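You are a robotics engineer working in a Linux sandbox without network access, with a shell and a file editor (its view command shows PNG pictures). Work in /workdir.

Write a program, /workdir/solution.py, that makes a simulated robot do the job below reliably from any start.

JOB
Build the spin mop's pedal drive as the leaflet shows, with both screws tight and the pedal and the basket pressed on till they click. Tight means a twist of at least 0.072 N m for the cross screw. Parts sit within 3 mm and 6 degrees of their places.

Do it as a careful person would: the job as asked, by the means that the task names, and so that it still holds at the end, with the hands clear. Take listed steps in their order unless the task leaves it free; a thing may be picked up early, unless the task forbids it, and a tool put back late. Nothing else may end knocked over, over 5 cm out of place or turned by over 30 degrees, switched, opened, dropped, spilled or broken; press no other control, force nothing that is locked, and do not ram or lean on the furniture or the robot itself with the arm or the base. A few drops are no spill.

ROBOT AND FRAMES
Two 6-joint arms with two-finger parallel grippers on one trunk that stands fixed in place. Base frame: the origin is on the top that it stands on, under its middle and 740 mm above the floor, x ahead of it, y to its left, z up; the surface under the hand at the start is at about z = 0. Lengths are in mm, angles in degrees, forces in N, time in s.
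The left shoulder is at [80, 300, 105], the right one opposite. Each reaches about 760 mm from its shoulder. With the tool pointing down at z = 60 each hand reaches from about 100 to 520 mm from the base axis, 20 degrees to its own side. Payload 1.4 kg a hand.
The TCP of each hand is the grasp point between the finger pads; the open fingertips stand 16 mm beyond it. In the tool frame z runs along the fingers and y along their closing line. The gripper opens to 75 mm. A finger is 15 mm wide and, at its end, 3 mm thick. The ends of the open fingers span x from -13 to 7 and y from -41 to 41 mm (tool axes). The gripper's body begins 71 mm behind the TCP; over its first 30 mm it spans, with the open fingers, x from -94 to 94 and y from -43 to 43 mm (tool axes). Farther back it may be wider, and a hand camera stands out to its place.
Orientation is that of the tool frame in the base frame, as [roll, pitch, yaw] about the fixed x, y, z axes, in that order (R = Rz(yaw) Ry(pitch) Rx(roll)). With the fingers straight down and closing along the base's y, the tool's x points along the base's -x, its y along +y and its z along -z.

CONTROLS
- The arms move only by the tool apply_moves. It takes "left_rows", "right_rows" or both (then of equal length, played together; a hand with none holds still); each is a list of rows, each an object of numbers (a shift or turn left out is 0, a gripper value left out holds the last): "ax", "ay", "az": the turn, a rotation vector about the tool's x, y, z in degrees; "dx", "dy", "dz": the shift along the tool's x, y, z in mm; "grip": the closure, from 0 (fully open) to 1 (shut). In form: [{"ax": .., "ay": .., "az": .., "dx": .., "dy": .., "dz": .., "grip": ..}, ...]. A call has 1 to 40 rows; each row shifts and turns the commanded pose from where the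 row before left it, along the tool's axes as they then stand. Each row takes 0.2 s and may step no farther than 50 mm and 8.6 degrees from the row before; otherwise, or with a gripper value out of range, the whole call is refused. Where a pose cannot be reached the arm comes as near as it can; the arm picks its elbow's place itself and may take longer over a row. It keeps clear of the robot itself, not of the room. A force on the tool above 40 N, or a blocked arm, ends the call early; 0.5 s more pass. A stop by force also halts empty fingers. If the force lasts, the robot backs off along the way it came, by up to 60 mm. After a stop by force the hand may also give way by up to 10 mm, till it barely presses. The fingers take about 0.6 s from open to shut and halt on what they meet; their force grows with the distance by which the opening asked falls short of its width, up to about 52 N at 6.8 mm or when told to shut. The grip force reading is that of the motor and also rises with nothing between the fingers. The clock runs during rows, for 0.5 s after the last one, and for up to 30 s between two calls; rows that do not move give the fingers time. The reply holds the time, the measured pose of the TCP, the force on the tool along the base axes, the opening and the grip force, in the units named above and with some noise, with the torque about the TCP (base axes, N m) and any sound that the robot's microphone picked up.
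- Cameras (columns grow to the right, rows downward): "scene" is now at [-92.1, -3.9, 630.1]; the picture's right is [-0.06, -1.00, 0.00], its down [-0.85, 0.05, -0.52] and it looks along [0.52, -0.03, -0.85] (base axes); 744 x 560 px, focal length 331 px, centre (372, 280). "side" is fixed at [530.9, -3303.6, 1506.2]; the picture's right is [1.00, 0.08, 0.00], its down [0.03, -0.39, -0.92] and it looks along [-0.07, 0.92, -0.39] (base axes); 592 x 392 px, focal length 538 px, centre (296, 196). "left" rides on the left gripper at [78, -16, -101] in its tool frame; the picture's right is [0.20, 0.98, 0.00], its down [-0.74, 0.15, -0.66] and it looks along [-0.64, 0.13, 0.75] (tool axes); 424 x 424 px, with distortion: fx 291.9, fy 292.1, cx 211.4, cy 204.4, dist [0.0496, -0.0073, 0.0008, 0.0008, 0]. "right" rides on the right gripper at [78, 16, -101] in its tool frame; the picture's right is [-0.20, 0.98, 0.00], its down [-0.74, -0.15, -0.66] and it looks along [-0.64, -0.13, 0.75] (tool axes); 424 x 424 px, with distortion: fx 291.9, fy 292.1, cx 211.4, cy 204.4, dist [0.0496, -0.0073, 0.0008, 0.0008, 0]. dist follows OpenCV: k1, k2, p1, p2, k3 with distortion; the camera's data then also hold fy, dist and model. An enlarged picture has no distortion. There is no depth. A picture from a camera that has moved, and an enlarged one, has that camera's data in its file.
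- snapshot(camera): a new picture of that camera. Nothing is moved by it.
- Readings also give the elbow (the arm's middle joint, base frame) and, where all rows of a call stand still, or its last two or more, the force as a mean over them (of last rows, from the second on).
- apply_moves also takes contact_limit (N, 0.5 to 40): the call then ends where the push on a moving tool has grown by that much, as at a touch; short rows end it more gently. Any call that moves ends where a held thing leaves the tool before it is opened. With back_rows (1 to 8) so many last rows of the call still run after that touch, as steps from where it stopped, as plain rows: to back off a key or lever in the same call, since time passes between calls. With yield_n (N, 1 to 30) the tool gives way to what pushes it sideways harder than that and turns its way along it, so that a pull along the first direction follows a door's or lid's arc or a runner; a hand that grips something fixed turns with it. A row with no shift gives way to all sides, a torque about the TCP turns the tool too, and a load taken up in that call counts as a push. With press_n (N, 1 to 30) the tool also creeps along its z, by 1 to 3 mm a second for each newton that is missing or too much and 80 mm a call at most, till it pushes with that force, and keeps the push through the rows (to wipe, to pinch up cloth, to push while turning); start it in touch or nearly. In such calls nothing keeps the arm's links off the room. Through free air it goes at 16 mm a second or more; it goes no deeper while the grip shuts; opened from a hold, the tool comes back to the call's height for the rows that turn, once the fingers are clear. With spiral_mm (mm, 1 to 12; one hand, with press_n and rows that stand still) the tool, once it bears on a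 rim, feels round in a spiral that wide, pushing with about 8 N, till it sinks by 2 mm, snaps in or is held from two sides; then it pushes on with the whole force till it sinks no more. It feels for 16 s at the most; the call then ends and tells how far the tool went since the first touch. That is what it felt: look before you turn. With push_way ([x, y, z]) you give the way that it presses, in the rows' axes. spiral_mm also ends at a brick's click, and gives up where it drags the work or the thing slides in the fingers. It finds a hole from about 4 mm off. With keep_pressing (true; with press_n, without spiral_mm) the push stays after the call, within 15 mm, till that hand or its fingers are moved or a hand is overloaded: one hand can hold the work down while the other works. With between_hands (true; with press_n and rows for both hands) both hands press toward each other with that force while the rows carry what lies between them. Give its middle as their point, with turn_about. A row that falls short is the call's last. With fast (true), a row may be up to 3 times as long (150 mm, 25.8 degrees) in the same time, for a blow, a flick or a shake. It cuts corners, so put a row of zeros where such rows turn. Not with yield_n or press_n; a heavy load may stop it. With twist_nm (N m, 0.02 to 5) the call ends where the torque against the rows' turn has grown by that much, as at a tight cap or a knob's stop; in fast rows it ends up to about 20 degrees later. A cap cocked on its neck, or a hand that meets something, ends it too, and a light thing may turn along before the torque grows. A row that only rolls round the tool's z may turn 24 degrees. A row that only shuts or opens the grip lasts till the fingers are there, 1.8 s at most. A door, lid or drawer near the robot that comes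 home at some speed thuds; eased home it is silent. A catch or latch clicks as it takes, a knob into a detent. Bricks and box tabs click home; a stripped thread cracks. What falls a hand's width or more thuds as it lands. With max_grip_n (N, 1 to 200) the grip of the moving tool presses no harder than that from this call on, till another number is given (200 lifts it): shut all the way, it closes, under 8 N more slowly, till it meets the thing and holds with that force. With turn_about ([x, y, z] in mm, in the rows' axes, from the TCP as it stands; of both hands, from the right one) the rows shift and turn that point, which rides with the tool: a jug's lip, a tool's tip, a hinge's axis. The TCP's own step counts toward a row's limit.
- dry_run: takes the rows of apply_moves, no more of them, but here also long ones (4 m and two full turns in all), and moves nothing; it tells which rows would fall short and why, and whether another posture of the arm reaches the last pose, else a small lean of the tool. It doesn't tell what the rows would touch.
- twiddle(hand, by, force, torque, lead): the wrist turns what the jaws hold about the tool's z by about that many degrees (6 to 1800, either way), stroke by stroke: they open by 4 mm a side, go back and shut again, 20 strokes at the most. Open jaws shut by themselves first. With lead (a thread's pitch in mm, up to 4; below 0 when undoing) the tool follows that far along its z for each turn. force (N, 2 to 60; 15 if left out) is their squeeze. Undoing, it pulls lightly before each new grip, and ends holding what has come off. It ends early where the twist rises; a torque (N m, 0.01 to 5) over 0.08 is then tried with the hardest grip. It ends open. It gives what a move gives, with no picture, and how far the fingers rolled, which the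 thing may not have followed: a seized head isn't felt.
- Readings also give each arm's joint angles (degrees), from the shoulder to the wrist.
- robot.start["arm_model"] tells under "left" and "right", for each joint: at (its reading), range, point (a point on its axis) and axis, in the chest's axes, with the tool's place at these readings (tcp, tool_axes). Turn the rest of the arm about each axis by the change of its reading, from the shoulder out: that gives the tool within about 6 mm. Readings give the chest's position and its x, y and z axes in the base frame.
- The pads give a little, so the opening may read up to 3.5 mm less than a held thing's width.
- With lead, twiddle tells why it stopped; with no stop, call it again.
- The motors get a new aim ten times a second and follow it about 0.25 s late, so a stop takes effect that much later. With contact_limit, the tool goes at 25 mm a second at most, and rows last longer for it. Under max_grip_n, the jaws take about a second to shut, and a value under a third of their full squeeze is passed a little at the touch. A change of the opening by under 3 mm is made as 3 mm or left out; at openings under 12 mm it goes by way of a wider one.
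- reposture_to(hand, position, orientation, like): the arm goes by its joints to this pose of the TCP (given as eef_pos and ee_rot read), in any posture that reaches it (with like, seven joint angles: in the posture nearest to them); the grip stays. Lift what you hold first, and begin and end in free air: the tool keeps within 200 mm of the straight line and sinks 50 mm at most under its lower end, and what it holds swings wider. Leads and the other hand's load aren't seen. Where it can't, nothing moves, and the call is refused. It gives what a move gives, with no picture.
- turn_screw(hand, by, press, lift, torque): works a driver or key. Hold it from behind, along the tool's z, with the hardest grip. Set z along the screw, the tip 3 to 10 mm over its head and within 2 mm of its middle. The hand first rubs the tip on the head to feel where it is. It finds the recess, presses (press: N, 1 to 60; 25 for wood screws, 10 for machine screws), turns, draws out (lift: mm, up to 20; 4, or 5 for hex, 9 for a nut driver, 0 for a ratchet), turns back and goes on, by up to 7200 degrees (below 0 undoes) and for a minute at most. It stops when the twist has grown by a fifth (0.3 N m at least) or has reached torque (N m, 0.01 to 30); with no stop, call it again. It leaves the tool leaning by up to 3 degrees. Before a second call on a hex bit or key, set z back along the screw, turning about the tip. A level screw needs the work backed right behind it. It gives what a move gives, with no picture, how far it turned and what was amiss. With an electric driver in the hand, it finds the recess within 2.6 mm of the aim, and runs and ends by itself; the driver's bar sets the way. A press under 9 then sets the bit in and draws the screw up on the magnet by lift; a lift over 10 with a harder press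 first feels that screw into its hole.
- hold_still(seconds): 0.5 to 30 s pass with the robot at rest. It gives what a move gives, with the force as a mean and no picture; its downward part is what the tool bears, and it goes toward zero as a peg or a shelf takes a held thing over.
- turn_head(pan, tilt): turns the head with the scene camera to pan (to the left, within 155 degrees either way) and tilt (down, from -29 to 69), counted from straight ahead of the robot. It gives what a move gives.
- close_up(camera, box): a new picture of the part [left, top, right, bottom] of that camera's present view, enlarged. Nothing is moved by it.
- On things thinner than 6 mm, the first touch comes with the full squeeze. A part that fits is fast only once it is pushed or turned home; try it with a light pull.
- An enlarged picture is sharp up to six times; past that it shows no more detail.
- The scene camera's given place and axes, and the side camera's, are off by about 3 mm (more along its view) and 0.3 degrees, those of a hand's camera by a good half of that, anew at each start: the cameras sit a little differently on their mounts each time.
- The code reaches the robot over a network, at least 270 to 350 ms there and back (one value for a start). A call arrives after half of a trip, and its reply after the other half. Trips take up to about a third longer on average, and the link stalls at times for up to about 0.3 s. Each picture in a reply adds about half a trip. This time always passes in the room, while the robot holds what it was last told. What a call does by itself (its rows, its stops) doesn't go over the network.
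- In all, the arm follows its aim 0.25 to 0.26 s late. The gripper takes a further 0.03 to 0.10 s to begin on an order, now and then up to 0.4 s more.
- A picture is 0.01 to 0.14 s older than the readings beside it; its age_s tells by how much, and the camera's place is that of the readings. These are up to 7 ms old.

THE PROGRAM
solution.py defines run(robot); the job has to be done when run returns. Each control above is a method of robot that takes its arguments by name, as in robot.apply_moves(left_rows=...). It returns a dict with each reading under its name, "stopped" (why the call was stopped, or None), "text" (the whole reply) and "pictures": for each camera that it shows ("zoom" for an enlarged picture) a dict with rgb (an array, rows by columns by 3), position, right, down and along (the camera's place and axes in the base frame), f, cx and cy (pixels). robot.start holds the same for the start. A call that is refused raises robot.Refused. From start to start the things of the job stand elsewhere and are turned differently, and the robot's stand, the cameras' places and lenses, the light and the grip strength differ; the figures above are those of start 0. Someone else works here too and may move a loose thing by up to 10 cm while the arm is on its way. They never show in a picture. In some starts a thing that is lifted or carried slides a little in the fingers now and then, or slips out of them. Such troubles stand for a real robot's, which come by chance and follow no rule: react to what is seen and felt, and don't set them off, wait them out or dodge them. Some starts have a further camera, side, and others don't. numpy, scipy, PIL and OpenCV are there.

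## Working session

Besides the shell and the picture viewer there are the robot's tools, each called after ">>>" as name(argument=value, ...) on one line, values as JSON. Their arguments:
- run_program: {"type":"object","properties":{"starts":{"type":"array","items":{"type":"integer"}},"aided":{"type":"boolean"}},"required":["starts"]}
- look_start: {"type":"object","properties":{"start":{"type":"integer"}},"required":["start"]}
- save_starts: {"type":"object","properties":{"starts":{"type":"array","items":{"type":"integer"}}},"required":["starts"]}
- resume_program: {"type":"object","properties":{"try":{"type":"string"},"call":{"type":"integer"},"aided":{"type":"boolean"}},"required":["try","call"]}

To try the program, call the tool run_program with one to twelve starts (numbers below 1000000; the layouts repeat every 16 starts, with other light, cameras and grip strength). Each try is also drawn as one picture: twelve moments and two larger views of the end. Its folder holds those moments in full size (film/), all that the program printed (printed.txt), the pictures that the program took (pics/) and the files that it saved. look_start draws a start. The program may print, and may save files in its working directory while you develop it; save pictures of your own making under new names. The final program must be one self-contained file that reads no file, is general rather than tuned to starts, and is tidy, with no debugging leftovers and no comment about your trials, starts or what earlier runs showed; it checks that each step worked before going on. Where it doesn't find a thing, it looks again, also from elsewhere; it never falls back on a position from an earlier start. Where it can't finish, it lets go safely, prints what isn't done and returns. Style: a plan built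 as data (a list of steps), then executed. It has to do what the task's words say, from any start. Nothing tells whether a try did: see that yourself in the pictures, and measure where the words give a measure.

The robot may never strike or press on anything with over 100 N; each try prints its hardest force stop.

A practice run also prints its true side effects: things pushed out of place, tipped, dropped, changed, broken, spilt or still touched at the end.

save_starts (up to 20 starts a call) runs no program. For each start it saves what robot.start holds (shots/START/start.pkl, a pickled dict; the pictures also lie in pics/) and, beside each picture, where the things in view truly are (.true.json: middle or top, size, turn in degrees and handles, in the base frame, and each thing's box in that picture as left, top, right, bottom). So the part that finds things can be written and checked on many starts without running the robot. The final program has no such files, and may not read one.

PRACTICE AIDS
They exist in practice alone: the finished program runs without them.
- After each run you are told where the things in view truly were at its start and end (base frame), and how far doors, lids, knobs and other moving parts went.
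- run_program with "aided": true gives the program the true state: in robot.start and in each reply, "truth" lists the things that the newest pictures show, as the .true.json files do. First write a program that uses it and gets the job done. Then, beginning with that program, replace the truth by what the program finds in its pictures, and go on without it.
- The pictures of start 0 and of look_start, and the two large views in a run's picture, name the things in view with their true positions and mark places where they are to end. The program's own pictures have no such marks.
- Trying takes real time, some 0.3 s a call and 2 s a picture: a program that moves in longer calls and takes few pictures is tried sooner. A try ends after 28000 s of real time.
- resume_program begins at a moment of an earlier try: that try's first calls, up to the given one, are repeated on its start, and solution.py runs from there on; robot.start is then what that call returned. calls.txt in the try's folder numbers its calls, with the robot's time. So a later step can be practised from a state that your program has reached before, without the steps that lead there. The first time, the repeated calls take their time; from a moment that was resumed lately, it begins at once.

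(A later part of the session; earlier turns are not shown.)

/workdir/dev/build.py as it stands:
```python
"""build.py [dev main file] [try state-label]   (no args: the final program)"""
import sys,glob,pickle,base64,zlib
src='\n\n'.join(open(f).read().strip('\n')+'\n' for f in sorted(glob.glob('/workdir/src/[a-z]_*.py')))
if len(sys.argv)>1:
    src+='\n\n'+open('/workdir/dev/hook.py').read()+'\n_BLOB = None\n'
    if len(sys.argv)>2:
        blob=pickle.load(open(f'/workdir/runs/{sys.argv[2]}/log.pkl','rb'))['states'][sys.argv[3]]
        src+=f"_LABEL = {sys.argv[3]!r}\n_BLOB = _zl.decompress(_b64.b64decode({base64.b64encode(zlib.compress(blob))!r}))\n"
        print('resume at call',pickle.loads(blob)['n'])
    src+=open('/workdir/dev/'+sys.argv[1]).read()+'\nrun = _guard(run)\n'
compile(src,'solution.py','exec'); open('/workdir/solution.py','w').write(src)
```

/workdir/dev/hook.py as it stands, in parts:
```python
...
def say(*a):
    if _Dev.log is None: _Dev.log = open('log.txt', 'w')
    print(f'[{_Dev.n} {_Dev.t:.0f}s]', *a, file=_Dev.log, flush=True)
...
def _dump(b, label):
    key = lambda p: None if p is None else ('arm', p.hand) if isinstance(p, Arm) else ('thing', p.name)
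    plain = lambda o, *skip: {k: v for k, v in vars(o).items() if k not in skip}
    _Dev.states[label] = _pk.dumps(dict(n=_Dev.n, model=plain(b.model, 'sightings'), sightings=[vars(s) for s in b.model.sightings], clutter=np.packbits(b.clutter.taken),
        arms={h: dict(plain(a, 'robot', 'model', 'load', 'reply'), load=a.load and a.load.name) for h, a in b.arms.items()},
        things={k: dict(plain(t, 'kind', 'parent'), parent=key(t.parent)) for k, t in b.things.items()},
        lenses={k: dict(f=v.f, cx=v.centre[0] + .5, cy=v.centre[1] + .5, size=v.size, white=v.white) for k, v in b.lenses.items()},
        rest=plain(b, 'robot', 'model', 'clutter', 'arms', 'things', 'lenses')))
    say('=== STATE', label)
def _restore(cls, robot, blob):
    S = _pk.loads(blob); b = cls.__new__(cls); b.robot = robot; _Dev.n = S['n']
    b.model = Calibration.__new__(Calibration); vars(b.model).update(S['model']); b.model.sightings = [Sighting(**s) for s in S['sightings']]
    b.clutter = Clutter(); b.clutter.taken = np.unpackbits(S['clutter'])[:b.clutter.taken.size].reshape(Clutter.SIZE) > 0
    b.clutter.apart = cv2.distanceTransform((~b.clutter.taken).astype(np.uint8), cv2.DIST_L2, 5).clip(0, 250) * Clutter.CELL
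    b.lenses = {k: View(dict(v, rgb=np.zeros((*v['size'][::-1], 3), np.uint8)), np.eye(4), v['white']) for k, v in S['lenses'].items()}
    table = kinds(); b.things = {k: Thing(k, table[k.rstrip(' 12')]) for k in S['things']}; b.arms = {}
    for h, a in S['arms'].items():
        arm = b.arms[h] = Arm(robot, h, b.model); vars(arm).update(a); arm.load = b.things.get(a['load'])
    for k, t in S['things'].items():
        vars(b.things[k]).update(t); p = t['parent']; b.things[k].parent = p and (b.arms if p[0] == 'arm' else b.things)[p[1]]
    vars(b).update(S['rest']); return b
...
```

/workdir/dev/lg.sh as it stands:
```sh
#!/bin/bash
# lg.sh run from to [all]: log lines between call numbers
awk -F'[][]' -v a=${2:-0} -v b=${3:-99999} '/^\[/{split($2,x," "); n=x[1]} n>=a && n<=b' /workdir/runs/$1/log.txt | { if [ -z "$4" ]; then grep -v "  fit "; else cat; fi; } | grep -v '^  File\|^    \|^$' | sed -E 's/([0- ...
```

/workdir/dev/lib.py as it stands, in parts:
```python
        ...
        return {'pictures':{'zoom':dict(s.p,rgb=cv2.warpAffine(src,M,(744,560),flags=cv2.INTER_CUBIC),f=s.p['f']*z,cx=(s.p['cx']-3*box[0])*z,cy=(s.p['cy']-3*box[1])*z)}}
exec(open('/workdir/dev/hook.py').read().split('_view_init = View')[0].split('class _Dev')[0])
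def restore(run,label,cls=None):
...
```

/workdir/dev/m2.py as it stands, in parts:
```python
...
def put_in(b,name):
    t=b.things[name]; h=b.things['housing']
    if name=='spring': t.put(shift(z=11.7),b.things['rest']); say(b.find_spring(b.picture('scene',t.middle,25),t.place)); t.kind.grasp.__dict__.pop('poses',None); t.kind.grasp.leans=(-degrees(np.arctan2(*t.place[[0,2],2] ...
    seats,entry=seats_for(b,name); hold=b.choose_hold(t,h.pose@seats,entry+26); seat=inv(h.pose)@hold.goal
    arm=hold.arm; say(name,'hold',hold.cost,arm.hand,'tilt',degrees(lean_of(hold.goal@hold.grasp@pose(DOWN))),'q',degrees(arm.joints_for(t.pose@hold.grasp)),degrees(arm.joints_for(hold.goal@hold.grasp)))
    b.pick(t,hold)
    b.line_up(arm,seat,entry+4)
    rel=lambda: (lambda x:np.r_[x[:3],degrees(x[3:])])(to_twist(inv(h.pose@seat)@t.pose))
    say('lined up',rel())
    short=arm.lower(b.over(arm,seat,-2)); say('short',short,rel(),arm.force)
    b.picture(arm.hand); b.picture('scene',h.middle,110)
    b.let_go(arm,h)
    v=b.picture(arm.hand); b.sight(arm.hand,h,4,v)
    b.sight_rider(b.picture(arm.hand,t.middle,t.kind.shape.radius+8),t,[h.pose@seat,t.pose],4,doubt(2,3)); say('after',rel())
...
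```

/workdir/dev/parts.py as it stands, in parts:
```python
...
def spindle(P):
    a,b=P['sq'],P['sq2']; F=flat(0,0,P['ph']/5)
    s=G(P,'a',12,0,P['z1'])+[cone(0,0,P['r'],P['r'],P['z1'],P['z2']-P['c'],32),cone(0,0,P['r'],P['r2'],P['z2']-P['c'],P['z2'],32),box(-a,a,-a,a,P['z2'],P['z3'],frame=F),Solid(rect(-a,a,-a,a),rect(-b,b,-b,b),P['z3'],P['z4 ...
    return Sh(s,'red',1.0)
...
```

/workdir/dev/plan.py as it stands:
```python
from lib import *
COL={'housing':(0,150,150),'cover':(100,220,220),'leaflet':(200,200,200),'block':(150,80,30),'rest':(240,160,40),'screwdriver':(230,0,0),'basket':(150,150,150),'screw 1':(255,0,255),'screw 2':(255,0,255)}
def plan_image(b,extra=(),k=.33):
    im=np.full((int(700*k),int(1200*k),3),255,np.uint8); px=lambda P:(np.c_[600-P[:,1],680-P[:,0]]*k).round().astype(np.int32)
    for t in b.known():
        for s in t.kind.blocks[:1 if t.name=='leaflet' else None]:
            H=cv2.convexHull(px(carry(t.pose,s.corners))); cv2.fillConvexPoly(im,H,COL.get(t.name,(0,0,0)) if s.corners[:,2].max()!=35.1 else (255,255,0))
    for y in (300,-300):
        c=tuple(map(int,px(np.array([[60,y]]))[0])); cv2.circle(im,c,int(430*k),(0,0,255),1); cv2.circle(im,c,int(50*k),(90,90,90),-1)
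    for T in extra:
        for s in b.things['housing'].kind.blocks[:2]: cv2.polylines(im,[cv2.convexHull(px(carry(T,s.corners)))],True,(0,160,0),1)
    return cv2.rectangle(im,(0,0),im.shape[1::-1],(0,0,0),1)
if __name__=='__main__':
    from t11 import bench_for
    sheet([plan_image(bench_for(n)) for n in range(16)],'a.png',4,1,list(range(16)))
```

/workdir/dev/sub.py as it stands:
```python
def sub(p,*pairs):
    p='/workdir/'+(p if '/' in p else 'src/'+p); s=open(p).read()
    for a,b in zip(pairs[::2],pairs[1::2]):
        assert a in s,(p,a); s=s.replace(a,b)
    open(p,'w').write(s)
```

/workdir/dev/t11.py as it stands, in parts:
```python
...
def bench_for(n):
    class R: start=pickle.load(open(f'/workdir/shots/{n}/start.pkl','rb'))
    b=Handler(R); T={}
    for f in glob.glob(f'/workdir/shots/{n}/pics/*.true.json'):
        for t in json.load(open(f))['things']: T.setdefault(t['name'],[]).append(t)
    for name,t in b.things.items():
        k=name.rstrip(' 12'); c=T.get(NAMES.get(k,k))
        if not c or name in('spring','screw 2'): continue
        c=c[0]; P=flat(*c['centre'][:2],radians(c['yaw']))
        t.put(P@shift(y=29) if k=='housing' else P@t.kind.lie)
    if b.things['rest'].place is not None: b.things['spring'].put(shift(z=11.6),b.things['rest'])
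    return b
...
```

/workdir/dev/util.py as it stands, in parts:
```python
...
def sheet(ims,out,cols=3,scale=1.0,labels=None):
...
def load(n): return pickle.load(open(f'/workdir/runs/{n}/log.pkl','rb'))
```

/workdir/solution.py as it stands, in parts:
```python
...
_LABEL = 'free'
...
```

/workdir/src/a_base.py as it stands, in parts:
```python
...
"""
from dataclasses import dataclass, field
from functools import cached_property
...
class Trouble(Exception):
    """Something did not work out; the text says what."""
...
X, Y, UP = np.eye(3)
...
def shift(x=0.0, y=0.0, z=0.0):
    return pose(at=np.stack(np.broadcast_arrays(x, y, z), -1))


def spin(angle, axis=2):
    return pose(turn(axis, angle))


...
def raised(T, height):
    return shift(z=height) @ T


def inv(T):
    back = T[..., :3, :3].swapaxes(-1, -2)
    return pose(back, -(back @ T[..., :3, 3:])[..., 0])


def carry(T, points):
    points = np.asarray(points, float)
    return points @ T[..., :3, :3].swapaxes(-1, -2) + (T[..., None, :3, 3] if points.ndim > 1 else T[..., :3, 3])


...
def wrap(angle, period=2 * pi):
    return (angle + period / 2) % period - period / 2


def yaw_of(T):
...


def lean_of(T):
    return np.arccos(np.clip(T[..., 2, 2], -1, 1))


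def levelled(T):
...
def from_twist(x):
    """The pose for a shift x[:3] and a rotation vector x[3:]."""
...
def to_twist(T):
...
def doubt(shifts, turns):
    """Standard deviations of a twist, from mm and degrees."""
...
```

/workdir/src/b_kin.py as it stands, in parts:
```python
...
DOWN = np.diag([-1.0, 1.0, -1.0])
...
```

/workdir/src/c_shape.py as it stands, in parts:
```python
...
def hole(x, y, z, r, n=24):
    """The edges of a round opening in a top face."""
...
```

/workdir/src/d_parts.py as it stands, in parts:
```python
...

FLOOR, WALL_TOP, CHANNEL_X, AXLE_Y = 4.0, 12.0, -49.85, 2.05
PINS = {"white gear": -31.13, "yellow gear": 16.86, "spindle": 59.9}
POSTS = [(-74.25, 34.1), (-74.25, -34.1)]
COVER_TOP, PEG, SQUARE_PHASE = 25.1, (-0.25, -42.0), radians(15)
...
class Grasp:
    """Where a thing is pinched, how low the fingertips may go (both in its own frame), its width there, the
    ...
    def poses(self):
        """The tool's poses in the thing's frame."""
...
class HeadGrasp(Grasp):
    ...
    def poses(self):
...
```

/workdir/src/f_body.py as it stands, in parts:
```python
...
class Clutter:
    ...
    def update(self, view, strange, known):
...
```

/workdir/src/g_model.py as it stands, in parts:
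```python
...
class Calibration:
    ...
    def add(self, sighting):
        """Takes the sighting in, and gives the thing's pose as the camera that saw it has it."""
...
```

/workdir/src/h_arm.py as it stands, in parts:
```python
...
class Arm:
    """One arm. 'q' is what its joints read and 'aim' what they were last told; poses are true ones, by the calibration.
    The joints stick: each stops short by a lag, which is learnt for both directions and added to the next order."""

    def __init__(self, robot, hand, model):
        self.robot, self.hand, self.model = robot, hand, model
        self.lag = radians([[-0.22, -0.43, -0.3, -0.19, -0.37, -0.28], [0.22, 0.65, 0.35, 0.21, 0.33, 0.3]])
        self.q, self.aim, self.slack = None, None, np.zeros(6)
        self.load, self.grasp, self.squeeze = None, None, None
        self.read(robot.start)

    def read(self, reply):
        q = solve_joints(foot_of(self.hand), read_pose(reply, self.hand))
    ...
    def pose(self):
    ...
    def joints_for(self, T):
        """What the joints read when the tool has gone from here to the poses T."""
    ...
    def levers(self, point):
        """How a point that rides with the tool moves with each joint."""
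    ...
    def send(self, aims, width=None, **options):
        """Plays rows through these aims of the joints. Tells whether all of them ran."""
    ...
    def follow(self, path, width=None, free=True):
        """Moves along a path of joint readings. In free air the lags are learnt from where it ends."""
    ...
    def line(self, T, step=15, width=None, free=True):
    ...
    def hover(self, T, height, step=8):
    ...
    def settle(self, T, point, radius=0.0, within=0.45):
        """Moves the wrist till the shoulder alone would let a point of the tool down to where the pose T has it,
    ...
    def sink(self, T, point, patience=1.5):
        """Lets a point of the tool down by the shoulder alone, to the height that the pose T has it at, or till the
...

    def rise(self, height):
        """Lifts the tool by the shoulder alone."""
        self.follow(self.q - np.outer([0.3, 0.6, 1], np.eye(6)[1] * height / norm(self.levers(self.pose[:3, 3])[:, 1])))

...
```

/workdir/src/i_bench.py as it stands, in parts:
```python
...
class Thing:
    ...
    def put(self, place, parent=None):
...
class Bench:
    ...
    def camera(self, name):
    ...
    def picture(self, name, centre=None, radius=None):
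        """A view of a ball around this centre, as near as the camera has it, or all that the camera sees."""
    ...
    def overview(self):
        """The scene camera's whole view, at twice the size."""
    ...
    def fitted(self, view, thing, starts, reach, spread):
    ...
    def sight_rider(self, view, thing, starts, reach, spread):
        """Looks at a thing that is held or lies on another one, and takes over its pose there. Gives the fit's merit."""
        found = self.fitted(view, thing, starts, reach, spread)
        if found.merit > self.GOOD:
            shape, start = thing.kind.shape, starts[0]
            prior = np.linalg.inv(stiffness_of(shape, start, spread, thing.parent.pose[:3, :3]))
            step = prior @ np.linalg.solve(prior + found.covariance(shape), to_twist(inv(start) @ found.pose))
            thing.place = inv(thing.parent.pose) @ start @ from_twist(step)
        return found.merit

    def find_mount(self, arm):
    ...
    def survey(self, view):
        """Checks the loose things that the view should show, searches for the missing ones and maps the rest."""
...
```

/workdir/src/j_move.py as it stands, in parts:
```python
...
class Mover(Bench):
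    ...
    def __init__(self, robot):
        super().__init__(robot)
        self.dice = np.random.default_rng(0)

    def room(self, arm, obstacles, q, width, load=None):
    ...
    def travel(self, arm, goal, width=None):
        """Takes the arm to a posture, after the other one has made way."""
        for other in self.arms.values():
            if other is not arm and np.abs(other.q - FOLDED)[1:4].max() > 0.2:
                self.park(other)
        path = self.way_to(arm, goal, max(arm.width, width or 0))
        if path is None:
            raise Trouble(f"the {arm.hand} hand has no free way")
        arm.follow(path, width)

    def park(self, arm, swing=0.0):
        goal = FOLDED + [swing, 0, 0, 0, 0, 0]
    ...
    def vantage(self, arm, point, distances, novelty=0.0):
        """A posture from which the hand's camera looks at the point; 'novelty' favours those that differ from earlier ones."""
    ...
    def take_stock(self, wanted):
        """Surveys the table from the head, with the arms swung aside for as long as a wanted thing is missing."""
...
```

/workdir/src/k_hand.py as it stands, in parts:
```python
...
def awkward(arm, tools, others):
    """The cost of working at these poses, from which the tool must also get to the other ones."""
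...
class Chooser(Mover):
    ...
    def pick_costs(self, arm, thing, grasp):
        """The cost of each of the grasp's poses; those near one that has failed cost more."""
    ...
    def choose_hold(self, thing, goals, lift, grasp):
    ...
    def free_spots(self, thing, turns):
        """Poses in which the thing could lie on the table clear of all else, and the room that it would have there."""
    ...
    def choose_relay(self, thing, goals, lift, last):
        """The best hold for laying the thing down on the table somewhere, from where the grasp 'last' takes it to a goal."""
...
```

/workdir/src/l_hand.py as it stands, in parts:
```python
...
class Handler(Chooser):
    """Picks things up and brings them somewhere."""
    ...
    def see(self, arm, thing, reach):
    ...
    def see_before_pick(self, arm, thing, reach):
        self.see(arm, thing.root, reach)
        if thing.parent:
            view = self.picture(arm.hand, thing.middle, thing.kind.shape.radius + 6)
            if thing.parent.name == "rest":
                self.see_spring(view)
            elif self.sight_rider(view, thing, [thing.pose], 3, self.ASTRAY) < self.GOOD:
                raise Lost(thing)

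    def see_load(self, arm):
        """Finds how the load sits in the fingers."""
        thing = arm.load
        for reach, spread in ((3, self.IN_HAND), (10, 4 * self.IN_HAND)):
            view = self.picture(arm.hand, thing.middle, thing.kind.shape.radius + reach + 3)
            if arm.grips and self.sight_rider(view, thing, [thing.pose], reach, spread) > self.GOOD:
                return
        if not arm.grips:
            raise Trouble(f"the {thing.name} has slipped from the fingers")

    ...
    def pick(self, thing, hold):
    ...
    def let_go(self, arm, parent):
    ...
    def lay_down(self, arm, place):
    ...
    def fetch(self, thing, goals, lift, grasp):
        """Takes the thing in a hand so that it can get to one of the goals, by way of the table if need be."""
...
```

```bash
cd /workdir/dev && python - <<'E'
from sub import sub
sub('i_bench.py','''        """Looks at a thing that is held or lies on another one, and takes over its pose there. Gives the fit's merit."""
        found = self.fitted(view, thing, starts, reach, spread)
        if found.merit > self.GOOD:
            shape, start = thing.kind.shape, starts[0]
''','''        """Looks at a thing that is held or lies on another one, and takes over its pose there. Tells whether it is there."""
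        found = self.fitted(view, thing, starts, reach, spread)
        if found.merit > self.GOOD:
            shape, start = thing.kind.shape, min(starts, key=lambda T: norm(to_twist(inv(T) @ found.pose) * [1, 1, 1, 50, 50, 50]))
''','''from_twist(step)
        return found.merit
''','''from_twist(step)
        return found.merit > self.GOOD
''')
sub('l_hand.py','elif self.sight_rider(view, thing, [thing.pose], 3, self.ASTRAY) < self.GOOD:','elif not self.sight_rider(view, thing, [thing.pose], 3, self.ASTRAY):',
'[thing.pose], reach, spread) > self.GOOD:','[thing.pose], reach, spread):')
sub('j_move.py','''        self.dice = np.random.default_rng(0)
''','''        self.dice, self.working = np.random.default_rng(0), "left"
''','''        arm.follow(path, width)

    def park''','''        self.working = arm.hand
        arm.follow(path, width)

    def park''')
sub('h_arm.py','''    def rise(self''','''    def push(self, posture, point, force):
        """Aims so far beyond a posture that the tool, held up there, pushes at this point with the force and does not lean."""
        aim = posture - self.lag.mean(0) + force @ self.levers(point) / self.STIFFNESS
        self.send(np.linspace(self.aim, aim, 4)[1:])

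    def rise(self''','''is learnt for both directions and added to the next order."""
''','''is learnt for both directions and added to the next order."""
    STIFFNESS = 1000 * np.array([80, 80, 80, 10, 10, 10.0])
''')
E
cat > ../src/m_job.py <<'E'
# ---------------------------------------------------------------- putting the drive together

@dataclass
class Step:
    """One line of the plan. A part's seat is given on its host, with the number of turns about z that suit it alike, the
    height over it at which the part first meets something, the height from which it is let down, and the part it must fit to."""
    text: str
    action: object
    part: str
    host: str = "housing"
    seat: tuple = None
    turns: int = 1
    entry: float = 0.0
    lift: float = 0.0
    mate: str = None


class Builder(Handler):
    """Does the steps of the plan."""
    SEATED, NUDGES = doubt([1.5, 1.5, 0.2], [0.2, 0.2, 2]), ((0, 0), (0, 0), (0.9, 0), (-0.9, 0), (0, 0.9), (0, -0.9))

    def seats(self, step):
        """The poses on its host in which a part fits to its mate as that now lies."""
        at, phase = np.array(step.seat), 0.0
        mate = self.things.get(step.mate)
        if mate and mate.parent is self.things[step.host]:
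            yaw = yaw_of(mate.place)
            phase = {"spindle": pi + pi / 12 - yaw * 22 / 12, "white gear": pi / 28 - (yaw - pi) * 10 / 28,
                     "basket": yaw + SQUARE_PHASE}.get(step.part, 0.0)
            if step.part == "spring":
                at[1] = (carry(mate.place, [0, 57, 0])[1] + INNER_WALL) / 2
            if step.part in ("pedal", "basket"):
                at[:2] = carry(mate.place, [*(PEG if step.part == "pedal" else (0, 0)), 0])[:2]
        return shift(*at) @ spin(phase + np.linspace(0, 2 * pi, step.turns, endpoint=False))

    def seat(self, step):
        """That seat which is turned most like the part."""
        seats, now = self.seats(step), inv(self.things[step.host].pose) @ self.things[step.part].pose
        return seats[np.argmin(np.abs(wrap(yaw_of(seats) - yaw_of(now))))]

    def offset(self, step):
        """The part's shift and turn from its seat."""
        return to_twist(inv(self.things[step.host].pose @ self.seat(step)) @ self.things[step.part].pose)

    # ------------------------------------------------------------ the work's place

    def site_costs(self, sites, plan):
        """Roughly how awkward the plan would be with the housing at these poses."""
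        total = np.zeros(len(sites))
        for step in (step for step in plan if step.seat):
            thing, seats = self.things[step.part], self.seats(step)
            goals = sites[:, None] @ seats[::max(1, len(seats) // 4)]
            upright = shift(*step.seat) @ spin(np.arange(6) * pi / 3) @ pose(DOWN, [0, 0, 45 if step.host == "cover" else 20])
            turning = np.min([np.sort(awkward(arm, sites[:, None] @ upright, raised(sites[:, None] @ upright, 25)))[:, :3].mean(1)
                              for arm in self.arms.values()], axis=0)
            costs = [np.minimum(turning, 10) + 6]
            for arm in self.arms.values() if thing.place is not None else ():
                picks = self.pick_costs(arm, thing, thing.kind.grasps[0])
                few = np.argsort(picks)[:10]
                tools = goals[:, :, None] @ thing.kind.grasps[0].poses[few]
                costs.append((picks[few] + awkward(arm, tools, raised(tools, step.lift))).min((1, 2)))
            total += np.min(costs, axis=0) + (np.minimum(turning, 50) if step.part[:5] in ("screw", "pedal", "baske") else 0)
        return total

    def draw_near(self, step, plan):
        """Sets the housing where the hands can work on it from straight above."""
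        housing = self.things["housing"]
        sites, room = self.free_spots(housing, 12)
        some = self.dice.permutation(len(sites))[:900]
        costs = self.site_costs(np.r_[[housing.pose], sites[some]], plan) + np.r_[-4, np.exp(3 - room[some] / 12)]
        order = np.argsort(costs)
        say('sites', len(sites), 'stay', costs[0], 'best', costs[order[:3]], [(sites[some[k - 1]][:2, 3].round().tolist(), round(degrees(yaw_of(sites[some[k - 1]])))) for k in order[:1]])
        for k in order[:30]:
            if k == 0:
                return
            hold = self.choose_hold(housing, sites[some[k - 1]][None], 40, housing.kind.grasps[0])
            if hold.cost < 12:
                self.pick(housing, hold)
                return self.lay_down(hold.arm, hold.goal)

    # ------------------------------------------------------------ putting parts in

    def inspect(self, thing, starts, spread):
        """Looks at a part on the assembly, from where the working hand is or else from better places."""
        arm = self.arms[self.working]
        for again in range(3):
            local = carry(inv(self.camera(arm.hand)), thing.middle)
            if again or norm(local) > 260 or norm(local[:2]) > 0.6 * local[2]:
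                self.travel(arm, self.vantage(arm, thing.middle, (160, 210), novelty=2.0 * again))
            self.see(arm, thing.root, 6)
            view = self.picture(arm.hand, thing.middle, thing.kind.shape.radius + 8)
            if self.sight_rider(view, thing, thing.parent.pose @ starts, 3, spread):
                return True
        return False

    def inspect_mate(self, step):
        mate = self.things[step.mate]
        turns = radians(np.arange(-45, 45, 6) if step.part == "basket" else np.zeros(1))
        if not self.inspect(mate, mate.place @ spin(turns), self.SEATED):
            raise Trouble(f"the {mate.name} cannot be made out")

    def over(self, arm, step, height, nudge=(0, 0)):
        """The tool's pose that has the load so high over its seat."""
        return raised(self.things[step.host].pose @ shift(*nudge) @ self.seat(step), height) @ inv(arm.load.place)

    def bring(self, step, grasp=None):
        """Fetches the part and holds it over its seat. Gives the arm."""
        thing, host = self.things[step.part], self.things[step.host]
        if step.mate:
            self.inspect_mate(step)
        hold = self.fetch(thing, host.pose @ self.seats(step), step.lift, grasp or thing.kind.grasps[0])
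        arm = hold.arm
        self.travel(arm, arm.joints_for(raised(hold.goal, step.lift) @ inv(thing.place)))
        self.see_load(arm)
        self.see(arm, host.root, 8)
        say(step.part, arm.hand, 'tilt', degrees(lean_of(arm.pose @ pose(DOWN))), 'q', degrees(arm.q).round())
        return arm

    def line_up(self, arm, step, height, nudge=(0, 0)):
        """Brings the load to where the shoulder alone lets it down to this height over its seat."""
        arm.hover(self.over(arm, step, height, nudge), 5)
        self.see(arm, self.things[step.host].root, 4)
        arm.settle(self.over(arm, step, height, nudge), arm.load.place[:3, 3], arm.load.kind.shape.radius)
        say('lined up', height, rel(self, step))

    def sink_to(self, arm, step, height):
        """Lets the load down towards this height over its seat, and gives the height at which it stays."""
        stays = height + arm.sink(self.over(arm, step, height), arm.load.place[:3, 3])
        say('sunk', height, rel(self, step), arm.force)
        return stays

    def thread_on(self, arm, step, depth):
        """Lets the load down till it is that deep past its first contact, trying anew while it catches on something."""
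        for nudge in self.NUDGES:
            self.line_up(arm, step, step.entry, nudge)
            if self.sink_to(arm, step, step.entry - depth - 3) < step.entry - depth:
                return
            arm.rise(8)
            self.see_load(arm)
        raise Trouble(f"the {step.part} does not go into its place")

    def confirm(self, step, play=(2.5, 2.5)):
        """Checks that the part lies on its seat."""
        thing, released = self.things[step.part], self.things[step.part].place
        seen = self.inspect(thing, np.array([self.seat(step)]), self.SEATED)
        say('confirm', seen, rel(self, step))
        if not seen or (np.abs(self.offset(step)[:2]) > play).any():
            thing.place = released
            raise Trouble(f"the {step.part} does not lie on its seat")

    def lay_bar(self, step, plan):
        """Lets the bar into its channel and slides it to the front stop, which leaves room for the spring."""
        arm = self.bring(step)
        self.thread_on(arm, step, 2.5)
        arm.line(self.over(arm, step, 0.2, (0, -4.5)), 1.5, free=False)
        self.let_go(arm, self.things["housing"])
        self.confirm(step, (2.5, 6))

    def lay_spring(self, step, plan):
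        """Lays the spring behind the bar. One that can only be taken by its ends is let fall the last few mm."""
        spring, housing = self.things["spring"], self.things["housing"]
        across, endwise = spring.kind.grasps
        if self.choose_hold(spring, housing.pose @ self.seats(step), step.lift, across).cost > 25:
            step = replace(step, seat=np.add(step.seat, [0, 0, 4]), entry=step.entry - 4)
            across = endwise
        arm = self.bring(step, across)
        self.thread_on(arm, step, step.entry - 2)
        self.let_go(arm, housing)
        self.confirm(plan[0], (2.5, 4))

    def mount_gear(self, step, plan):
        """Threads a gear on its pin, and turns it to and fro while its teeth stand on those of its neighbours."""
        arm = self.bring(step)
        self.thread_on(arm, step, 3)
        arm.line(self.over(arm, step, 6), 2.5, free=False)
        height = self.sink_to(arm, step, -3)
        for angle in radians([7, -14, 25, -36, 45, -50]):
            if height < 3:
                break
            gear = pose(at=arm.load.pose[:3, 3])
            arm.line(raised(gear @ spin(angle) @ inv(gear) @ arm.pose, -2.5), 12, free=False)
            height = self.sink_to(arm, step, -3)
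        self.let_go(arm, self.things["housing"])
        self.confirm(step)

    def close_cover(self, step, plan):
        """Lets the cover down over the spindle. From then on it is the cover that shows where the assembly is."""
        cover, housing = self.things["cover"], self.things["housing"]
        arm = self.bring(step)
        self.thread_on(arm, step, 3)
        arm.line(self.over(arm, step, 9), 2.5, free=False)
        self.see_load(arm)
        self.thread_on(arm, replace(step, entry=3), 1.5)
        self.let_go(arm, housing)
        self.confirm(step)
        top, under = levelled(cover.pose), housing.pose
        cover.kind.lie = shift(z=step.seat[2])
        cover.put(top @ cover.kind.lie)
        housing.put(inv(cover.pose) @ under, cover)

    def drop_screw(self, step, plan):
        """Stands a screw in its hole."""
        arm = self.bring(step)
        self.thread_on(arm, step, 2)
        self.let_go(arm, self.things["cover"])
        self.confirm(step)

    def press_on(self, step, plan):
        """Sets a part on its peg and presses ever harder till it clicks."""
        arm = self.bring(step)
        thing = arm.load
        self.thread_on(arm, step, 2)
        _dump(self, step.part + ' on')
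        point = thing.pose[:3, 3]
        posture = arm.q - np.eye(6)[1] * self.offset(step)[2] / arm.levers(point)[2, 1]
        for force in range(5, 36, 5):
            arm.push(posture, thing.pose[:3, 3], -force * UP)
            say('press', force, rel(self, step), arm.force, 'lag', degrees(arm.q - arm.aim), 'tau', arm.force @ arm.levers(thing.pose[:3, 3]) / 1000)
        self.see_load(arm)
        self.let_go(arm, self.things["housing"])
        self.confirm(step)


PLAN = [
    Step("set the housing down within easy reach", Builder.draw_near, "housing"),
    Step("lay the toothed bar in its channel", Builder.lay_bar, "bar", seat=(CHANNEL_X, -42, 4.7), entry=5, lift=33),
    Step("lay the spring behind the bar", Builder.lay_spring, "spring", seat=(-52.5, 28, 10.7), turns=2, entry=8, lift=35, mate="bar"),
    Step("put the yellow gear on the middle pin", Builder.mount_gear, "yellow gear",
         seat=(PINS["yellow gear"], AXLE_Y, 4.8), turns=24, entry=27, lift=48),
    Step("put the red spindle on the end pin", Builder.mount_gear, "spindle",
         seat=(PINS["spindle"], AXLE_Y, 4.8), turns=12, entry=22, lift=48, mate="yellow gear"),
    Step("put the white gear on the first pin", Builder.mount_gear, "white gear",
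         seat=(PINS["white gear"], AXLE_Y, 4.8), turns=28, entry=27, lift=48, mate="yellow gear"),
    Step("put the cover on", Builder.close_cover, "cover", seat=(0, 0, 12.9), entry=33, lift=72),
    Step("stand the first screw in its hole", Builder.drop_screw, "screw 1", "cover", (*POSTS[0], 17.1), turns=36, entry=8, lift=33),
    Step("stand the second screw in its hole", Builder.drop_screw, "screw 2", "cover", (*POSTS[1], 17.1), turns=36, entry=8, lift=33),
    Step("press the pedal on till it clicks", Builder.press_on, "pedal", seat=(-50.1, -86, 14.25), turns=2, entry=9, lift=36, mate="bar"),
    Step("press the basket on till it clicks", Builder.press_on, "basket",
         seat=(PINS["spindle"], AXLE_Y, 50.8), turns=4, entry=18, lift=38, mate="spindle"),
]
E
python - <<'E'
from sub import sub
sub('a_base.py','import dataclass, field','import dataclass, field, replace')
sub('d_parts.py','FLOOR, WALL_TOP, CHANNEL_X, AXLE_Y = 4.0, 12.0, -49.85, 2.05','FLOOR, WALL_TOP, INNER_WALL, CHANNEL_X, AXLE_Y = 4.0, 12.0, 44.6, -49.85, 2.05')
E
cat > m3.py <<'E'
def rel(b,step):
    x=b.offset(step); return np.r_[x[:3],degrees(x[3:])].round(1)
def run(robot):
    first=0
    if _BLOB: b=_restore(Builder,robot,_BLOB); first=int(_LABEL.split()[0])
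    else: b=Builder(robot); b.survey(b.overview()); b.take_stock([b.things[s.part] for s in PLAN])
    for k,step in list(enumerate(PLAN))[first:]:
        _dump(b,f'{k} {step.part}')
        if b.things[step.part].place is None: b.take_stock([b.things[step.part]])
        step.action(b,step,PLAN[k:])
    _dump(b,'end')
E
python - <<'E'
from sub import sub
sub('dev/hook.py',"'robot', 'model', 'load', 'reply'), load=a.load and a.load.name)","'robot', 'model', 'load', 'reply', 'grasp'), load=a.load and a.load.name, grasp=a.grasp and (a.grasp.width,))",
"parent=key(t.parent))","parent=key(t.parent), lie=t.kind.lie)",
"arm.load = b.things.get(a['load'])","arm.load = b.things.get(a['load']); arm.grasp = a.get('grasp') and Grasp(None, 0, a['grasp'][0], ())",
"vars(b.things[k]).update(t);","vars(b.things[k]).update(t); b.things[k].kind.lie = t.get('lie', b.things[k].kind.lie);")
sub('dev/t11.py','b=Handler(R)','b=Builder(R)')
E
cat > t25.py <<'E'
from t11 import *
import lib; lib.say=lambda *a:print(*a,end=' ')
from plan import plan_image
ims=[]
for n in map(int,sys.argv[1:]):
    b=bench_for(n); h=b.things['housing']; t0=time.time(); got=[]; print(n,end=' ')
    b.pick=lambda *a:None; b.lay_down=lambda arm,goal:got.append(goal)
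    b.draw_near(PLAN[0],PLAN); ims.append(plan_image(b,got)); out=[]
    if got: h.put(got[0])
    for s in PLAN[1:]:
        t=b.things[s.part]; seats=b.seats(s); H=b.things[s.host]
        if t.place is not None:
            hold=b.choose_hold(t,H.pose@seats,s.lift,t.kind.grasps[0]); x=f'{s.part[:3]} {hold.cost:.0f}'+(hold.arm.hand[0] if hold.arm else '')
            if hold.cost>9: x+=f'/{b.choose_relay(t,H.pose@seats,s.lift,t.kind.grasps[0]).cost:.0f}'
            out.append(x)
        t.put(seats[0],H)
    print('\n  ',' | '.join(out),round(time.time()-t0),'s')
sheet(ims,'a.png',4,1,sys.argv[1:])
E
python t25.py $(seq 0 15) 2>&1 | sed -E 's/([0-9]\.[0-9])[0-9]+/\1/g'
```

```text
0 sites 320 stay 146.1 best [36.9 37.2 37.6] [([295.0, -65.0], 60)] 
   bar 7r | spr 7l | yel 1r | spi 1r | whi 2l | cov 3l | scr 11r/16 | ped 2r | bas 3r 1 s
1 sites 2263 stay 45.5 best [38.9 39.4 40.0] [([345.0, 225.0], -120)] 
   bar 4l | spr 6l | yel 1l | spi 2l | whi 1l | cov 4l | scr inf/16 | ped inf/9 | bas inf/7 3 s
2 sites 832 stay 93.8 best [36.6 36.8 36.9] [([331.0, -160.0], 90)] 
   bar 6r | spr 7r | yel 2r | spi 2r | whi 1r | cov 3l | scr inf/16 | ped 3r | bas 2r 2 s
3 sites 726 stay 99.7 best [32.2 32.2 32.5] [([160.0, 9.0], 0)] 
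   bar 4l | spr 6l | yel 1r | spi 2r | whi 1l | cov 2l | scr inf/inf | ped 3r | bas 2r 1 s
4 sites 1063 stay 230.7 best [40.5 42.7 42.7] [([265.0, 135.0], -60)] 
   bar 4l | spr inf/13 | yel 1l | spi 1l | whi 2l | cov inf/10 | ped 2r | bas 2l 2 s
5 sites 539 stay 94.9 best [38.9 39.6 39.7 ] [([380.0, -151.0], 0)] 
   bar 4r | spr 7l | yel 2r | spi 1r | whi 1r | cov inf/7 | scr inf/inf | ped 4r | bas 2r 2 s
6 sites 1534 stay 39.3 best [38.3 38.4 38.4] [([340.0, -151.0], 0)] 
   bar 5r | spr 7l | yel 2r | spi 2r | whi 1r | cov 3r | scr 13r/15 | ped inf/9 | bas 2r 3 s
7 sites 397 stay 89.7 best [36.3  36.3 36.8] [([349.0, 40.0], -90)] 
   bar 4l | spr 7l | yel 1l | spi 3r | whi 1l | cov 2l | scr 10r/16 | ped 5r | bas 2r 2 s
8 sites 92 stay 34.7 best [34.7 35.6 38.3] [([355.0, 45.0], 120)] 
   bar 4l | spr 7l | yel 2r | spi 1r | whi 2r | cov inf/7 | ped 2r | bas 2r 1 s
9 sites 477 stay 196.8 best [40.0 40.0 40.4] [([365.0, -135.0], 30)] 
   bar 11l/11 | spr 7l | yel 1r | spi 2r | whi 2r | cov 2r | scr inf/16 | ped 4r | bas 3r 2 s
10 sites 305 stay 96.3 best [35.1 36.3 37.6] [([349.0, 20.0], -90)] 
   bar 4l | spr 7l | yel 1r | spi 2r | whi 1l | cov 3l | ped 2l | bas 2r 1 s
11 sites 634 stay 34.9 best [34.9 37.6 37.6] [([475.0, -215.0], -30)] 
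   bar inf/10 | spr 7r | yel 2r | spi 1r | whi 1r | cov 4l | ped 3r | bas 2r 1 s
12 sites 568 stay 88.4 best [32.1 32.2 32.2] [([295.0, 15.0], 60)] 
   bar 4l | spr 6l | yel 1l | spi 2r | whi 1l | cov 2l | ped 2r | bas 3r 1 s
13 sites 103 stay 91.4 best [36.8 37.1 37.2] [([345.0, -395.0], -120)] 
   bar 4r | spr 7r | yel 1r | spi 1r | whi 2r | cov inf/7 | ped 3r | bas 2r 1 s
14 sites 1215 stay 83.9 best [34.6  34.8  35.0] [([320.0, 91.0], 180)] 
   bar 5l | spr 7l | yel 1l | spi 2r | whi 1l | cov 2l | scr 6r | ped 2l | bas 3r 1 s
15 sites 920 stay 151.3 best [32.4 32.9  32.9] [([231.0, 20.0], 90)] 
   bar 5l | spr 7l | yel 1r | spi 2l | whi 3l | cov 2l | ped 2r | bas 2r 1 s
```

```bash
cd /workdir/dev && python build.py m3.py && wc -l ../solution.py
```

```text
2121 ../solution.py
```

>>> run_program(starts=[16,22,23,30], aided=true)

```text
start 16: the program ran to its end; ended at 146 s after 117 calls; force stops 0; side effects: wj md rack is still touched; picture: runs/021_start16/film.png
truly, at the start (base frame, mm): gear housing middle [406.0, -62.0, 18.0], turned -104.0 degrees; toothed bar middle [83.0, 128.0, 10.0], turned 140.0 degrees; return spring middle [401.0, 127.0, 12.0], turned 106.0 degrees; yellow gear middle [336.0, -227.0, 15.0], turned -73.0 degrees; red spindle middle [394.0, -335.0, 32.0], turned -108.0 degrees; white gear middle [275.0, 192.0, 15.0], turned 54.0 degrees; gear cover middle [410.0, 322.0, 19.0], turned 103.0 degrees; spin basket middle [543.0, -256.0, 31.0], turned 88.0 degrees; pedal middle [361.0, -454.0, 8.0], turned -17.0 degrees; screw block middle [249.0, -336.0, 6.0], turned -90.0 degrees; spring rest middle [401.0, 126.0, 5.0], turned -74.0 degrees; leaflet middle [615.0, 150.0, 133.0], turned -90.0 degrees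; cross screwdriver middle [200.0, -60.0, 15.0], turned -121.0 degrees
truly, at the end (base frame, mm): gear housing middle [357.0, -43.0, 18.0], turned 60.0 degrees; toothed bar middle [83.0, 127.0, 30.0], turned 140.0 degrees; return spring middle [401.0, 127.0, 12.0], turned 106.0 degrees; red spindle middle [394.0, -335.0, 32.0], turned -108.0 degrees; white gear middle [275.0, 192.0, 15.0], turned 54.0 degrees; gear cover middle [410.0, 322.0, 19.0], turned 103.0 degrees; spin basket middle [543.0, -256.0, 31.0], turned 88.0 degrees; pedal middle [361.0, -454.0, 8.0], turned -17.0 degrees; cross screwdriver middle [200.0, -60.0, 15.0], turned -121.0 degrees; spring rest middle [401.0, 126.0, 5.0], turned -74.0 degrees; leaflet middle [615.0, 150.0, 133.0], turned -90.0 degrees
<run_path>.Trouble: the right hand has no free way

start 22: the program ran to its end; ended at 512 s after 432 calls; force stops 0; side effects: wj md cover is still touched; picture: runs/021_start22/film.png
truly, at the start (base frame, mm): gear housing middle [352.0, -212.0, 18.0], turned -111.0 degrees; toothed bar middle [316.0, -6.0, 10.0], turned 42.0 degrees; return spring middle [421.0, -4.0, 12.0], turned 79.0 degrees; yellow gear middle [70.0, -436.0, 15.0], turned 136.0 degrees; red spindle middle [584.0, -381.0, 32.0], turned -43.0 degrees; white gear middle [160.0, 74.0, 15.0], turned 80.0 degrees; gear cover middle [370.0, 179.0, 19.0], turned 86.0 degrees; spin basket middle [341.0, -558.0, 31.0], turned -66.0 degrees; pedal middle [599.0, -289.0, 8.0], turned 104.0 degrees; screw block middle [220.0, -473.0, 6.0], turned -90.0 degrees; cross screwdriver middle [176.0, -185.0, 15.0], turned -74.0 degrees; spring rest middle [421.0, -5.0, 5.0], turned -101.0 degrees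; leaflet middle [589.0, 11.0, 133.0], turned -90.0 degrees
truly, at the end (base frame, mm): gear housing middle [337.0, -201.0, 18.0], turned -1.0 degrees; toothed bar middle [287.0, -216.0, 15.0], turned 0.0 degrees; yellow gear middle [354.0, -170.0, 20.0], turned -30.0 degrees; white gear middle [306.0, -170.0, 20.0], turned 36.0 degrees; gear cover middle [332.0, -177.0, 98.0], turned -1.0 degrees; spin basket middle [341.0, -558.0, 31.0], turned -66.0 degrees; cross screwdriver middle [176.0, -185.0, 15.0], turned -74.0 degrees; spring rest middle [421.0, -2.0, 5.0], turned -101.0 degrees; leaflet middle [589.0, 11.0, 133.0], turned -90.0 degrees; screw block middle [220.0, -473.0, 6.0], turned -90.0 degrees
<run_path>.Lost: the housing is not where it was seen

start 23: the program ran to its end; ended at 409 s after 332 calls; force stops 0; side effects: wj md cover is still touched; picture: runs/021_start23/film.png
truly, at the start (base frame, mm): gear housing middle [406.0, -89.0, 18.0], turned 114.0 degrees; toothed bar middle [137.0, 98.0, 10.0], turned -109.0 degrees; return spring middle [458.0, 86.0, 12.0], turned 121.0 degrees; yellow gear middle [142.0, 6.0, 15.0], turned 127.0 degrees; red spindle middle [202.0, -227.0, 32.0], turned -136.0 degrees; white gear middle [335.0, 225.0, 15.0], turned 175.0 degrees; gear cover middle [280.0, 353.0, 19.0], turned 19.0 degrees; cross screw middle [361.0, -447.0, 3.0], turned -90.0 degrees; spin basket middle [369.0, -341.0, 31.0], turned -95.0 degrees; pedal middle [589.0, -246.0, 8.0], turned 121.0 degrees; screw block middle [258.0, -324.0, 6.0], turned -90.0 degrees; spring rest middle [459.0, 85.0, 5.0], turned -59.0 degrees; leaflet middle [625.0, 162.0, 133.0], turned -90.0 degrees; cross screwdriver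 middle [238.0, -59.0, 15.0], turned -90.0 degrees
truly, at the end (base frame, mm): gear housing middle [300.0, 63.0, 18.0], turned -90.0 degrees; toothed bar middle [284.0, 113.0, 15.0], turned -90.0 degrees; yellow gear middle [330.0, 47.0, 20.0], turned 167.0 degrees; red spindle middle [331.0, 4.0, 37.0], turned -21.0 degrees; white gear middle [330.0, 95.0, 20.0], turned 166.0 degrees; gear cover middle [328.0, 60.0, 101.0], turned -90.0 degrees; cross screw middle [361.0, -447.0, 3.0], turned -90.0 degrees; spin basket middle [369.0, -341.0, 31.0], turned -95.0 degrees; pedal middle [589.0, -246.0, 8.0], turned 121.0 degrees; spring rest middle [457.0, 89.0, 5.0], turned -59.0 degrees; screw block middle [258.0, -324.0, 6.0], turned -90.0 degrees; cross screwdriver middle [238.0, -59.0, 15.0], turned -90.0 degrees; leaflet middle [625.0, 162.0, 133.0], turned -90.0 degrees
<run_path>.Lost: the housing is not where it was seen

start 30: the program ran to its end; ended at 86 s after 56 calls; force stops 0; side effects: none; picture: runs/021_start30/film.png
truly, at the start (base frame, mm): gear housing middle [354.0, 35.0, 18.0], turned 3.0 degrees; toothed bar middle [229.0, 306.0, 10.0], turned -112.0 degrees; return spring middle [304.0, 192.0, 12.0], turned 79.0 degrees; yellow gear middle [209.0, -7.0, 15.0], turned -106.0 degrees; red spindle middle [513.0, -169.0, 32.0], turned 100.0 degrees; white gear middle [243.0, 481.0, 15.0], turned 66.0 degrees; gear cover middle [382.0, 422.0, 19.0], turned -86.0 degrees; spin basket middle [373.0, -177.0, 31.0], turned 86.0 degrees; pedal middle [103.0, -150.0, 8.0], turned 93.0 degrees; spring rest middle [304.0, 191.0, 5.0], turned -101.0 degrees; leaflet middle [569.0, 382.0, 133.0], turned -90.0 degrees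; screw block middle [243.0, -142.0, 6.0], turned -88.0 degrees; cross screwdriver middle [177.0, 150.0, 15.0], turned -80.0 degrees
truly, at the end (base frame, mm): gear housing middle [354.0, 35.0, 18.0], turned 3.0 degrees; toothed bar middle [229.0, 306.0, 10.0], turned -112.0 degrees; return spring middle [304.0, 192.0, 12.0], turned 79.0 degrees; yellow gear middle [209.0, -7.0, 15.0], turned -106.0 degrees; red spindle middle [513.0, -169.0, 32.0], turned 100.0 degrees; white gear middle [243.0, 481.0, 15.0], turned 66.0 degrees; gear cover middle [382.0, 422.0, 19.0], turned -86.0 degrees; spin basket middle [373.0, -177.0, 31.0], turned 86.0 degrees; pedal middle [103.0, -150.0, 8.0], turned 93.0 degrees; spring rest middle [304.0, 191.0, 5.0], turned -101.0 degrees; cross screwdriver middle [177.0, 150.0, 15.0], turned -80.0 degrees; screw block middle [243.0, -142.0, 6.0], turned -88.0 degrees; cross screwdriver middle [118.0, -761.0, 15.0], turned -88.0 degrees; leaflet middle [569.0, 382.0, 133.0], turned -90.0 degrees; finned base middle [305.0, -815.0, 103.0], turned -88.0 degrees
<run_path>.Trouble: the left arm cannot be folded up
```

```bash
cd /workdir; for s in 16 22; do echo "== $s"; dev/lg.sh 021_start$s 0 999 | grep -v "STATE\|^Traceback" | sed -E 's/^\[([0-9]+) [0-9]+s\]/\1/' | cut -c1-130; done; dev/lg.sh 021_start22 425 999 all | grep fit;  dev/lg.sh 021_start23 325 999 all | grep fit; dev/lg.sh 021_start30 0 999 | tail -5
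```

```text
== 16
67 sites 233 stay 144.03 best [41.65 41.68 41.72] [([335.0, -25.0], 60)]
88 pick short 0.74 miss [ 0.07 -0.78 -0.76]
89 closed 4.9
104 bar direct 6.35 relay inf
114 pick short -1.51 miss [ 1.28 -0.87 1.2 ]
115 closed 16.0
117 Traceback (most recent call last):
<run_path>.Trouble: the right hand has no free way
117 cpu 27.09
== 22
69 sites 559 stay 44.99 best [44.15 44.24 44.35] [([340.0, -171.0], 0)]
91 pick short -0.94 miss [-0.86 0.65 1.08]
92 closed 5.1
106 bar direct 4.77 relay inf
115 pick short 0.08 miss [ 0.51 0.25 -0.16]
116 closed 16.0
121 bar right tilt 6.97 q [ 21. -5. 32. -30. 8. 65.]
129 lined up 5 [ 2.1 0.2 7.9 0.3 -0.9 0.5]
131 sunk -0.5 [ 2.2 0.1 7.4 0.2 -0.6 0.2] [-0.4 -0.9 7.2]
137 lined up 5 [ 2.4 0.8 11.2 -0. -1.3 0.2]
140 sunk -0.5 [ 1. 0.5 7.7 -0.8 0.2 0.2] [-0.3 -0.7 7.1]
146 lined up 5 [ 1.8 0.7 8.2 0.8 -0.9 -0.4]
148 sunk -0.5 [ 1.8 -0.4 7.2 0.2 -0.3 -0.4] [-2.9 1.1 6. ]
155 lined up 5 [ 1.7 0.8 10.4 -0.3 -1. 0.1]
157 sunk -0.5 [ 0.7 0.5 8.2 -0.8 -0.2 0.2] [ 0.5 -1.1 4.7]
164 lined up 5 [ 0.5 1.3 8. 0.8 -0.9 -0. ]
167 sunk -0.5 [-0.4 0.6 0.2 0.1 0.4 -0.1] [-1.3 -1.2 1.5]
174 confirm True [ 0.2 -3.1 0.1 0.1 0.2 -0. ]
176 spring direct 6.90 relay inf
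192 spring 0.65 [ 1.41 -0.33 11.14] -61.41
195 spring 0.64 [ 1.38 -0.41 11.17] -61.70
200 pick short -0.50 miss [1. 1.17 0.23]
201 closed 10.1
206 spring left tilt 14.88 q [-62. 53. -49. -16. -7. -27.]
214 lined up 8 [-0.2 0.1 10.9 -0. -0.3 0.1]
218 sunk -1 [-0.6 1.5 4.9 0.9 0.1 0.1] [ 1.1 -1.1 5.2]
232 lined up 8 [-0.3 -0.6 12.1 -1.2 1. 0.2]
236 sunk -1 [-0.9 0.5 4.9 -0.5 1.6 0.1] [-4.2 7.8 1.5]
242 lined up 8 [ 1.4 -0.9 15.7 -0. -1.6 -0.4]
248 sunk -1 [-0.2 0.6 -0.2 1.5 -0.6 -0.6] [-0.1 -1.2 2.7]
254 confirm True [ 0.4 1.7 -0. 0. 0. -0.6]
254 yellow gear direct 2.06 relay inf
265 pick short 0.73 miss [ 0.5 -0.14 -0.68]
266 closed 14.4
271 yellow gear right tilt 5.76 q [ 33. 19. -0. -16. -3. 54.]
276 lined up 27 [-0.3 0.3 28.5 1.2 0.5 -0.4]
278 sunk 21 [-1.6 -1.7 21.2 -0.1 1.2 -0.3] [1. 0.6 1.2]
285 sunk -3 [-1.2 -2.2 -0.3 -1.5 0.4 0. ] [-2.5 -0.8 4.9]
291 confirm True [-0. -0.5 -0. 0.1 -0. 0.4]
293 spindle direct 1.90 relay inf
301 pick short -0.06 miss [-2.24 -1.31 1.07]
302 closed 12.1
307 spindle right tilt 22.99 q [ 20. 8. 13. -44. 3. 1.]
312 lined up 22 [-0.4 -0.2 23. -0.3 -0.2 0. ]
315 sunk 16 [ 0.5 -1.2 20.8 -0.1 -0.1 0.1] [-3. -0.9 6. ]
322 lined up 22 [ 1. -1.5 29.9 -1. -0.2 -0. ]
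327 sunk 16 [ 1.2 -2.3 20.9 0.1 0.9 0. ] [-3.2 -1.2 6.8]
333 lined up 22 [ 0.7 -1.8 26.9 -0.6 -0.5 -0.2]
337 sunk 16 [ 0.6 -1.6 21.2 0.2 -0.2 0. ] [-1. -0.5 7.2]
348 lined up 22 [ 0.4 -0.1 31. -1.1 -0.4 0. ]
356 sunk 16 [-0.3 1. 18.7 0.5 1. 0. ] [-5.2 -1.7 6.1]
363 sunk -3 [-2.2 1.6 -0.3 0.6 0.7 0.2] [-3.3 -1.2 4.3]
369 confirm True [-1.2 0.7 -0. -0.1 -0.1 0. ]
372 white gear direct 1.25 relay inf
379 pick short -1.32 miss [1.29 0.24 1. ]
380 closed 14.8
385 white gear right tilt 15.56 q [ 27. -4. 26. -37. 1. -4.]
394 lined up 27 [ 1. 1.2 31.9 1.2 -0.4 -0.4]
397 sunk 21 [-0.4 -1.3 21.4 -0.6 0.5 -0.4] [-0.7 0.9 1. ]
404 sunk -3 [-1.3 -2. -0.7 -1.5 0.4 0.6] [-3.2 -1. 7.3]
410 confirm True [-0.3 -0.4 -0. 0. -0. 0.9]
410 cover direct 2.91 relay inf
425 pick short 0.68 miss [-0.85 -0.15 -0.27]
426 closed 15.2
432 Traceback (most recent call last):
<run_path>.Lost: the housing is not where it was seen
432 cpu 45.40
[428 506s] fit right cover (held) 1.00/0.92 sh0.56 d [-0.4 0.1 -0.5] r [-0.9 -0.2 0.2]
[430 511s] fit right cover (held) 1.00/0.93 sh0.56 d [ 0. -0. -0.1] r [-0.1 -0. 0.1]
[431 511s] fit right housing 0.00/0.00 sh0.00 d [0. 0. 0.] r [0. 0. 0.]
[432 511s] fit right housing 0.00/0.00 sh0.00 d [0. 0. 0.] r [0. 0. 0.]
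[328 402s] fit left cover (held) 0.99/0.99 sh0.44 d [0.6 0.4 4. ] r [ 0. 0.7 -0. ]
[330 407s] fit left cover (held) 1.00/0.97 sh0.44 d [-0. -0. 0.1] r [-0.1 0. -0. ]
[331 407s] fit left housing 0.00/0.00 sh0.00 d [0. 0. 0.] r [0. 0. 0.]
[332 407s] fit left housing 0.00/0.00 sh0.00 d [0. 0. 0.] r [0. 0. 0.]
[56 60s] Traceback (most recent call last):
<run_path>.Trouble: the left arm cannot be folded up
[56 60s] cpu 46.81
```

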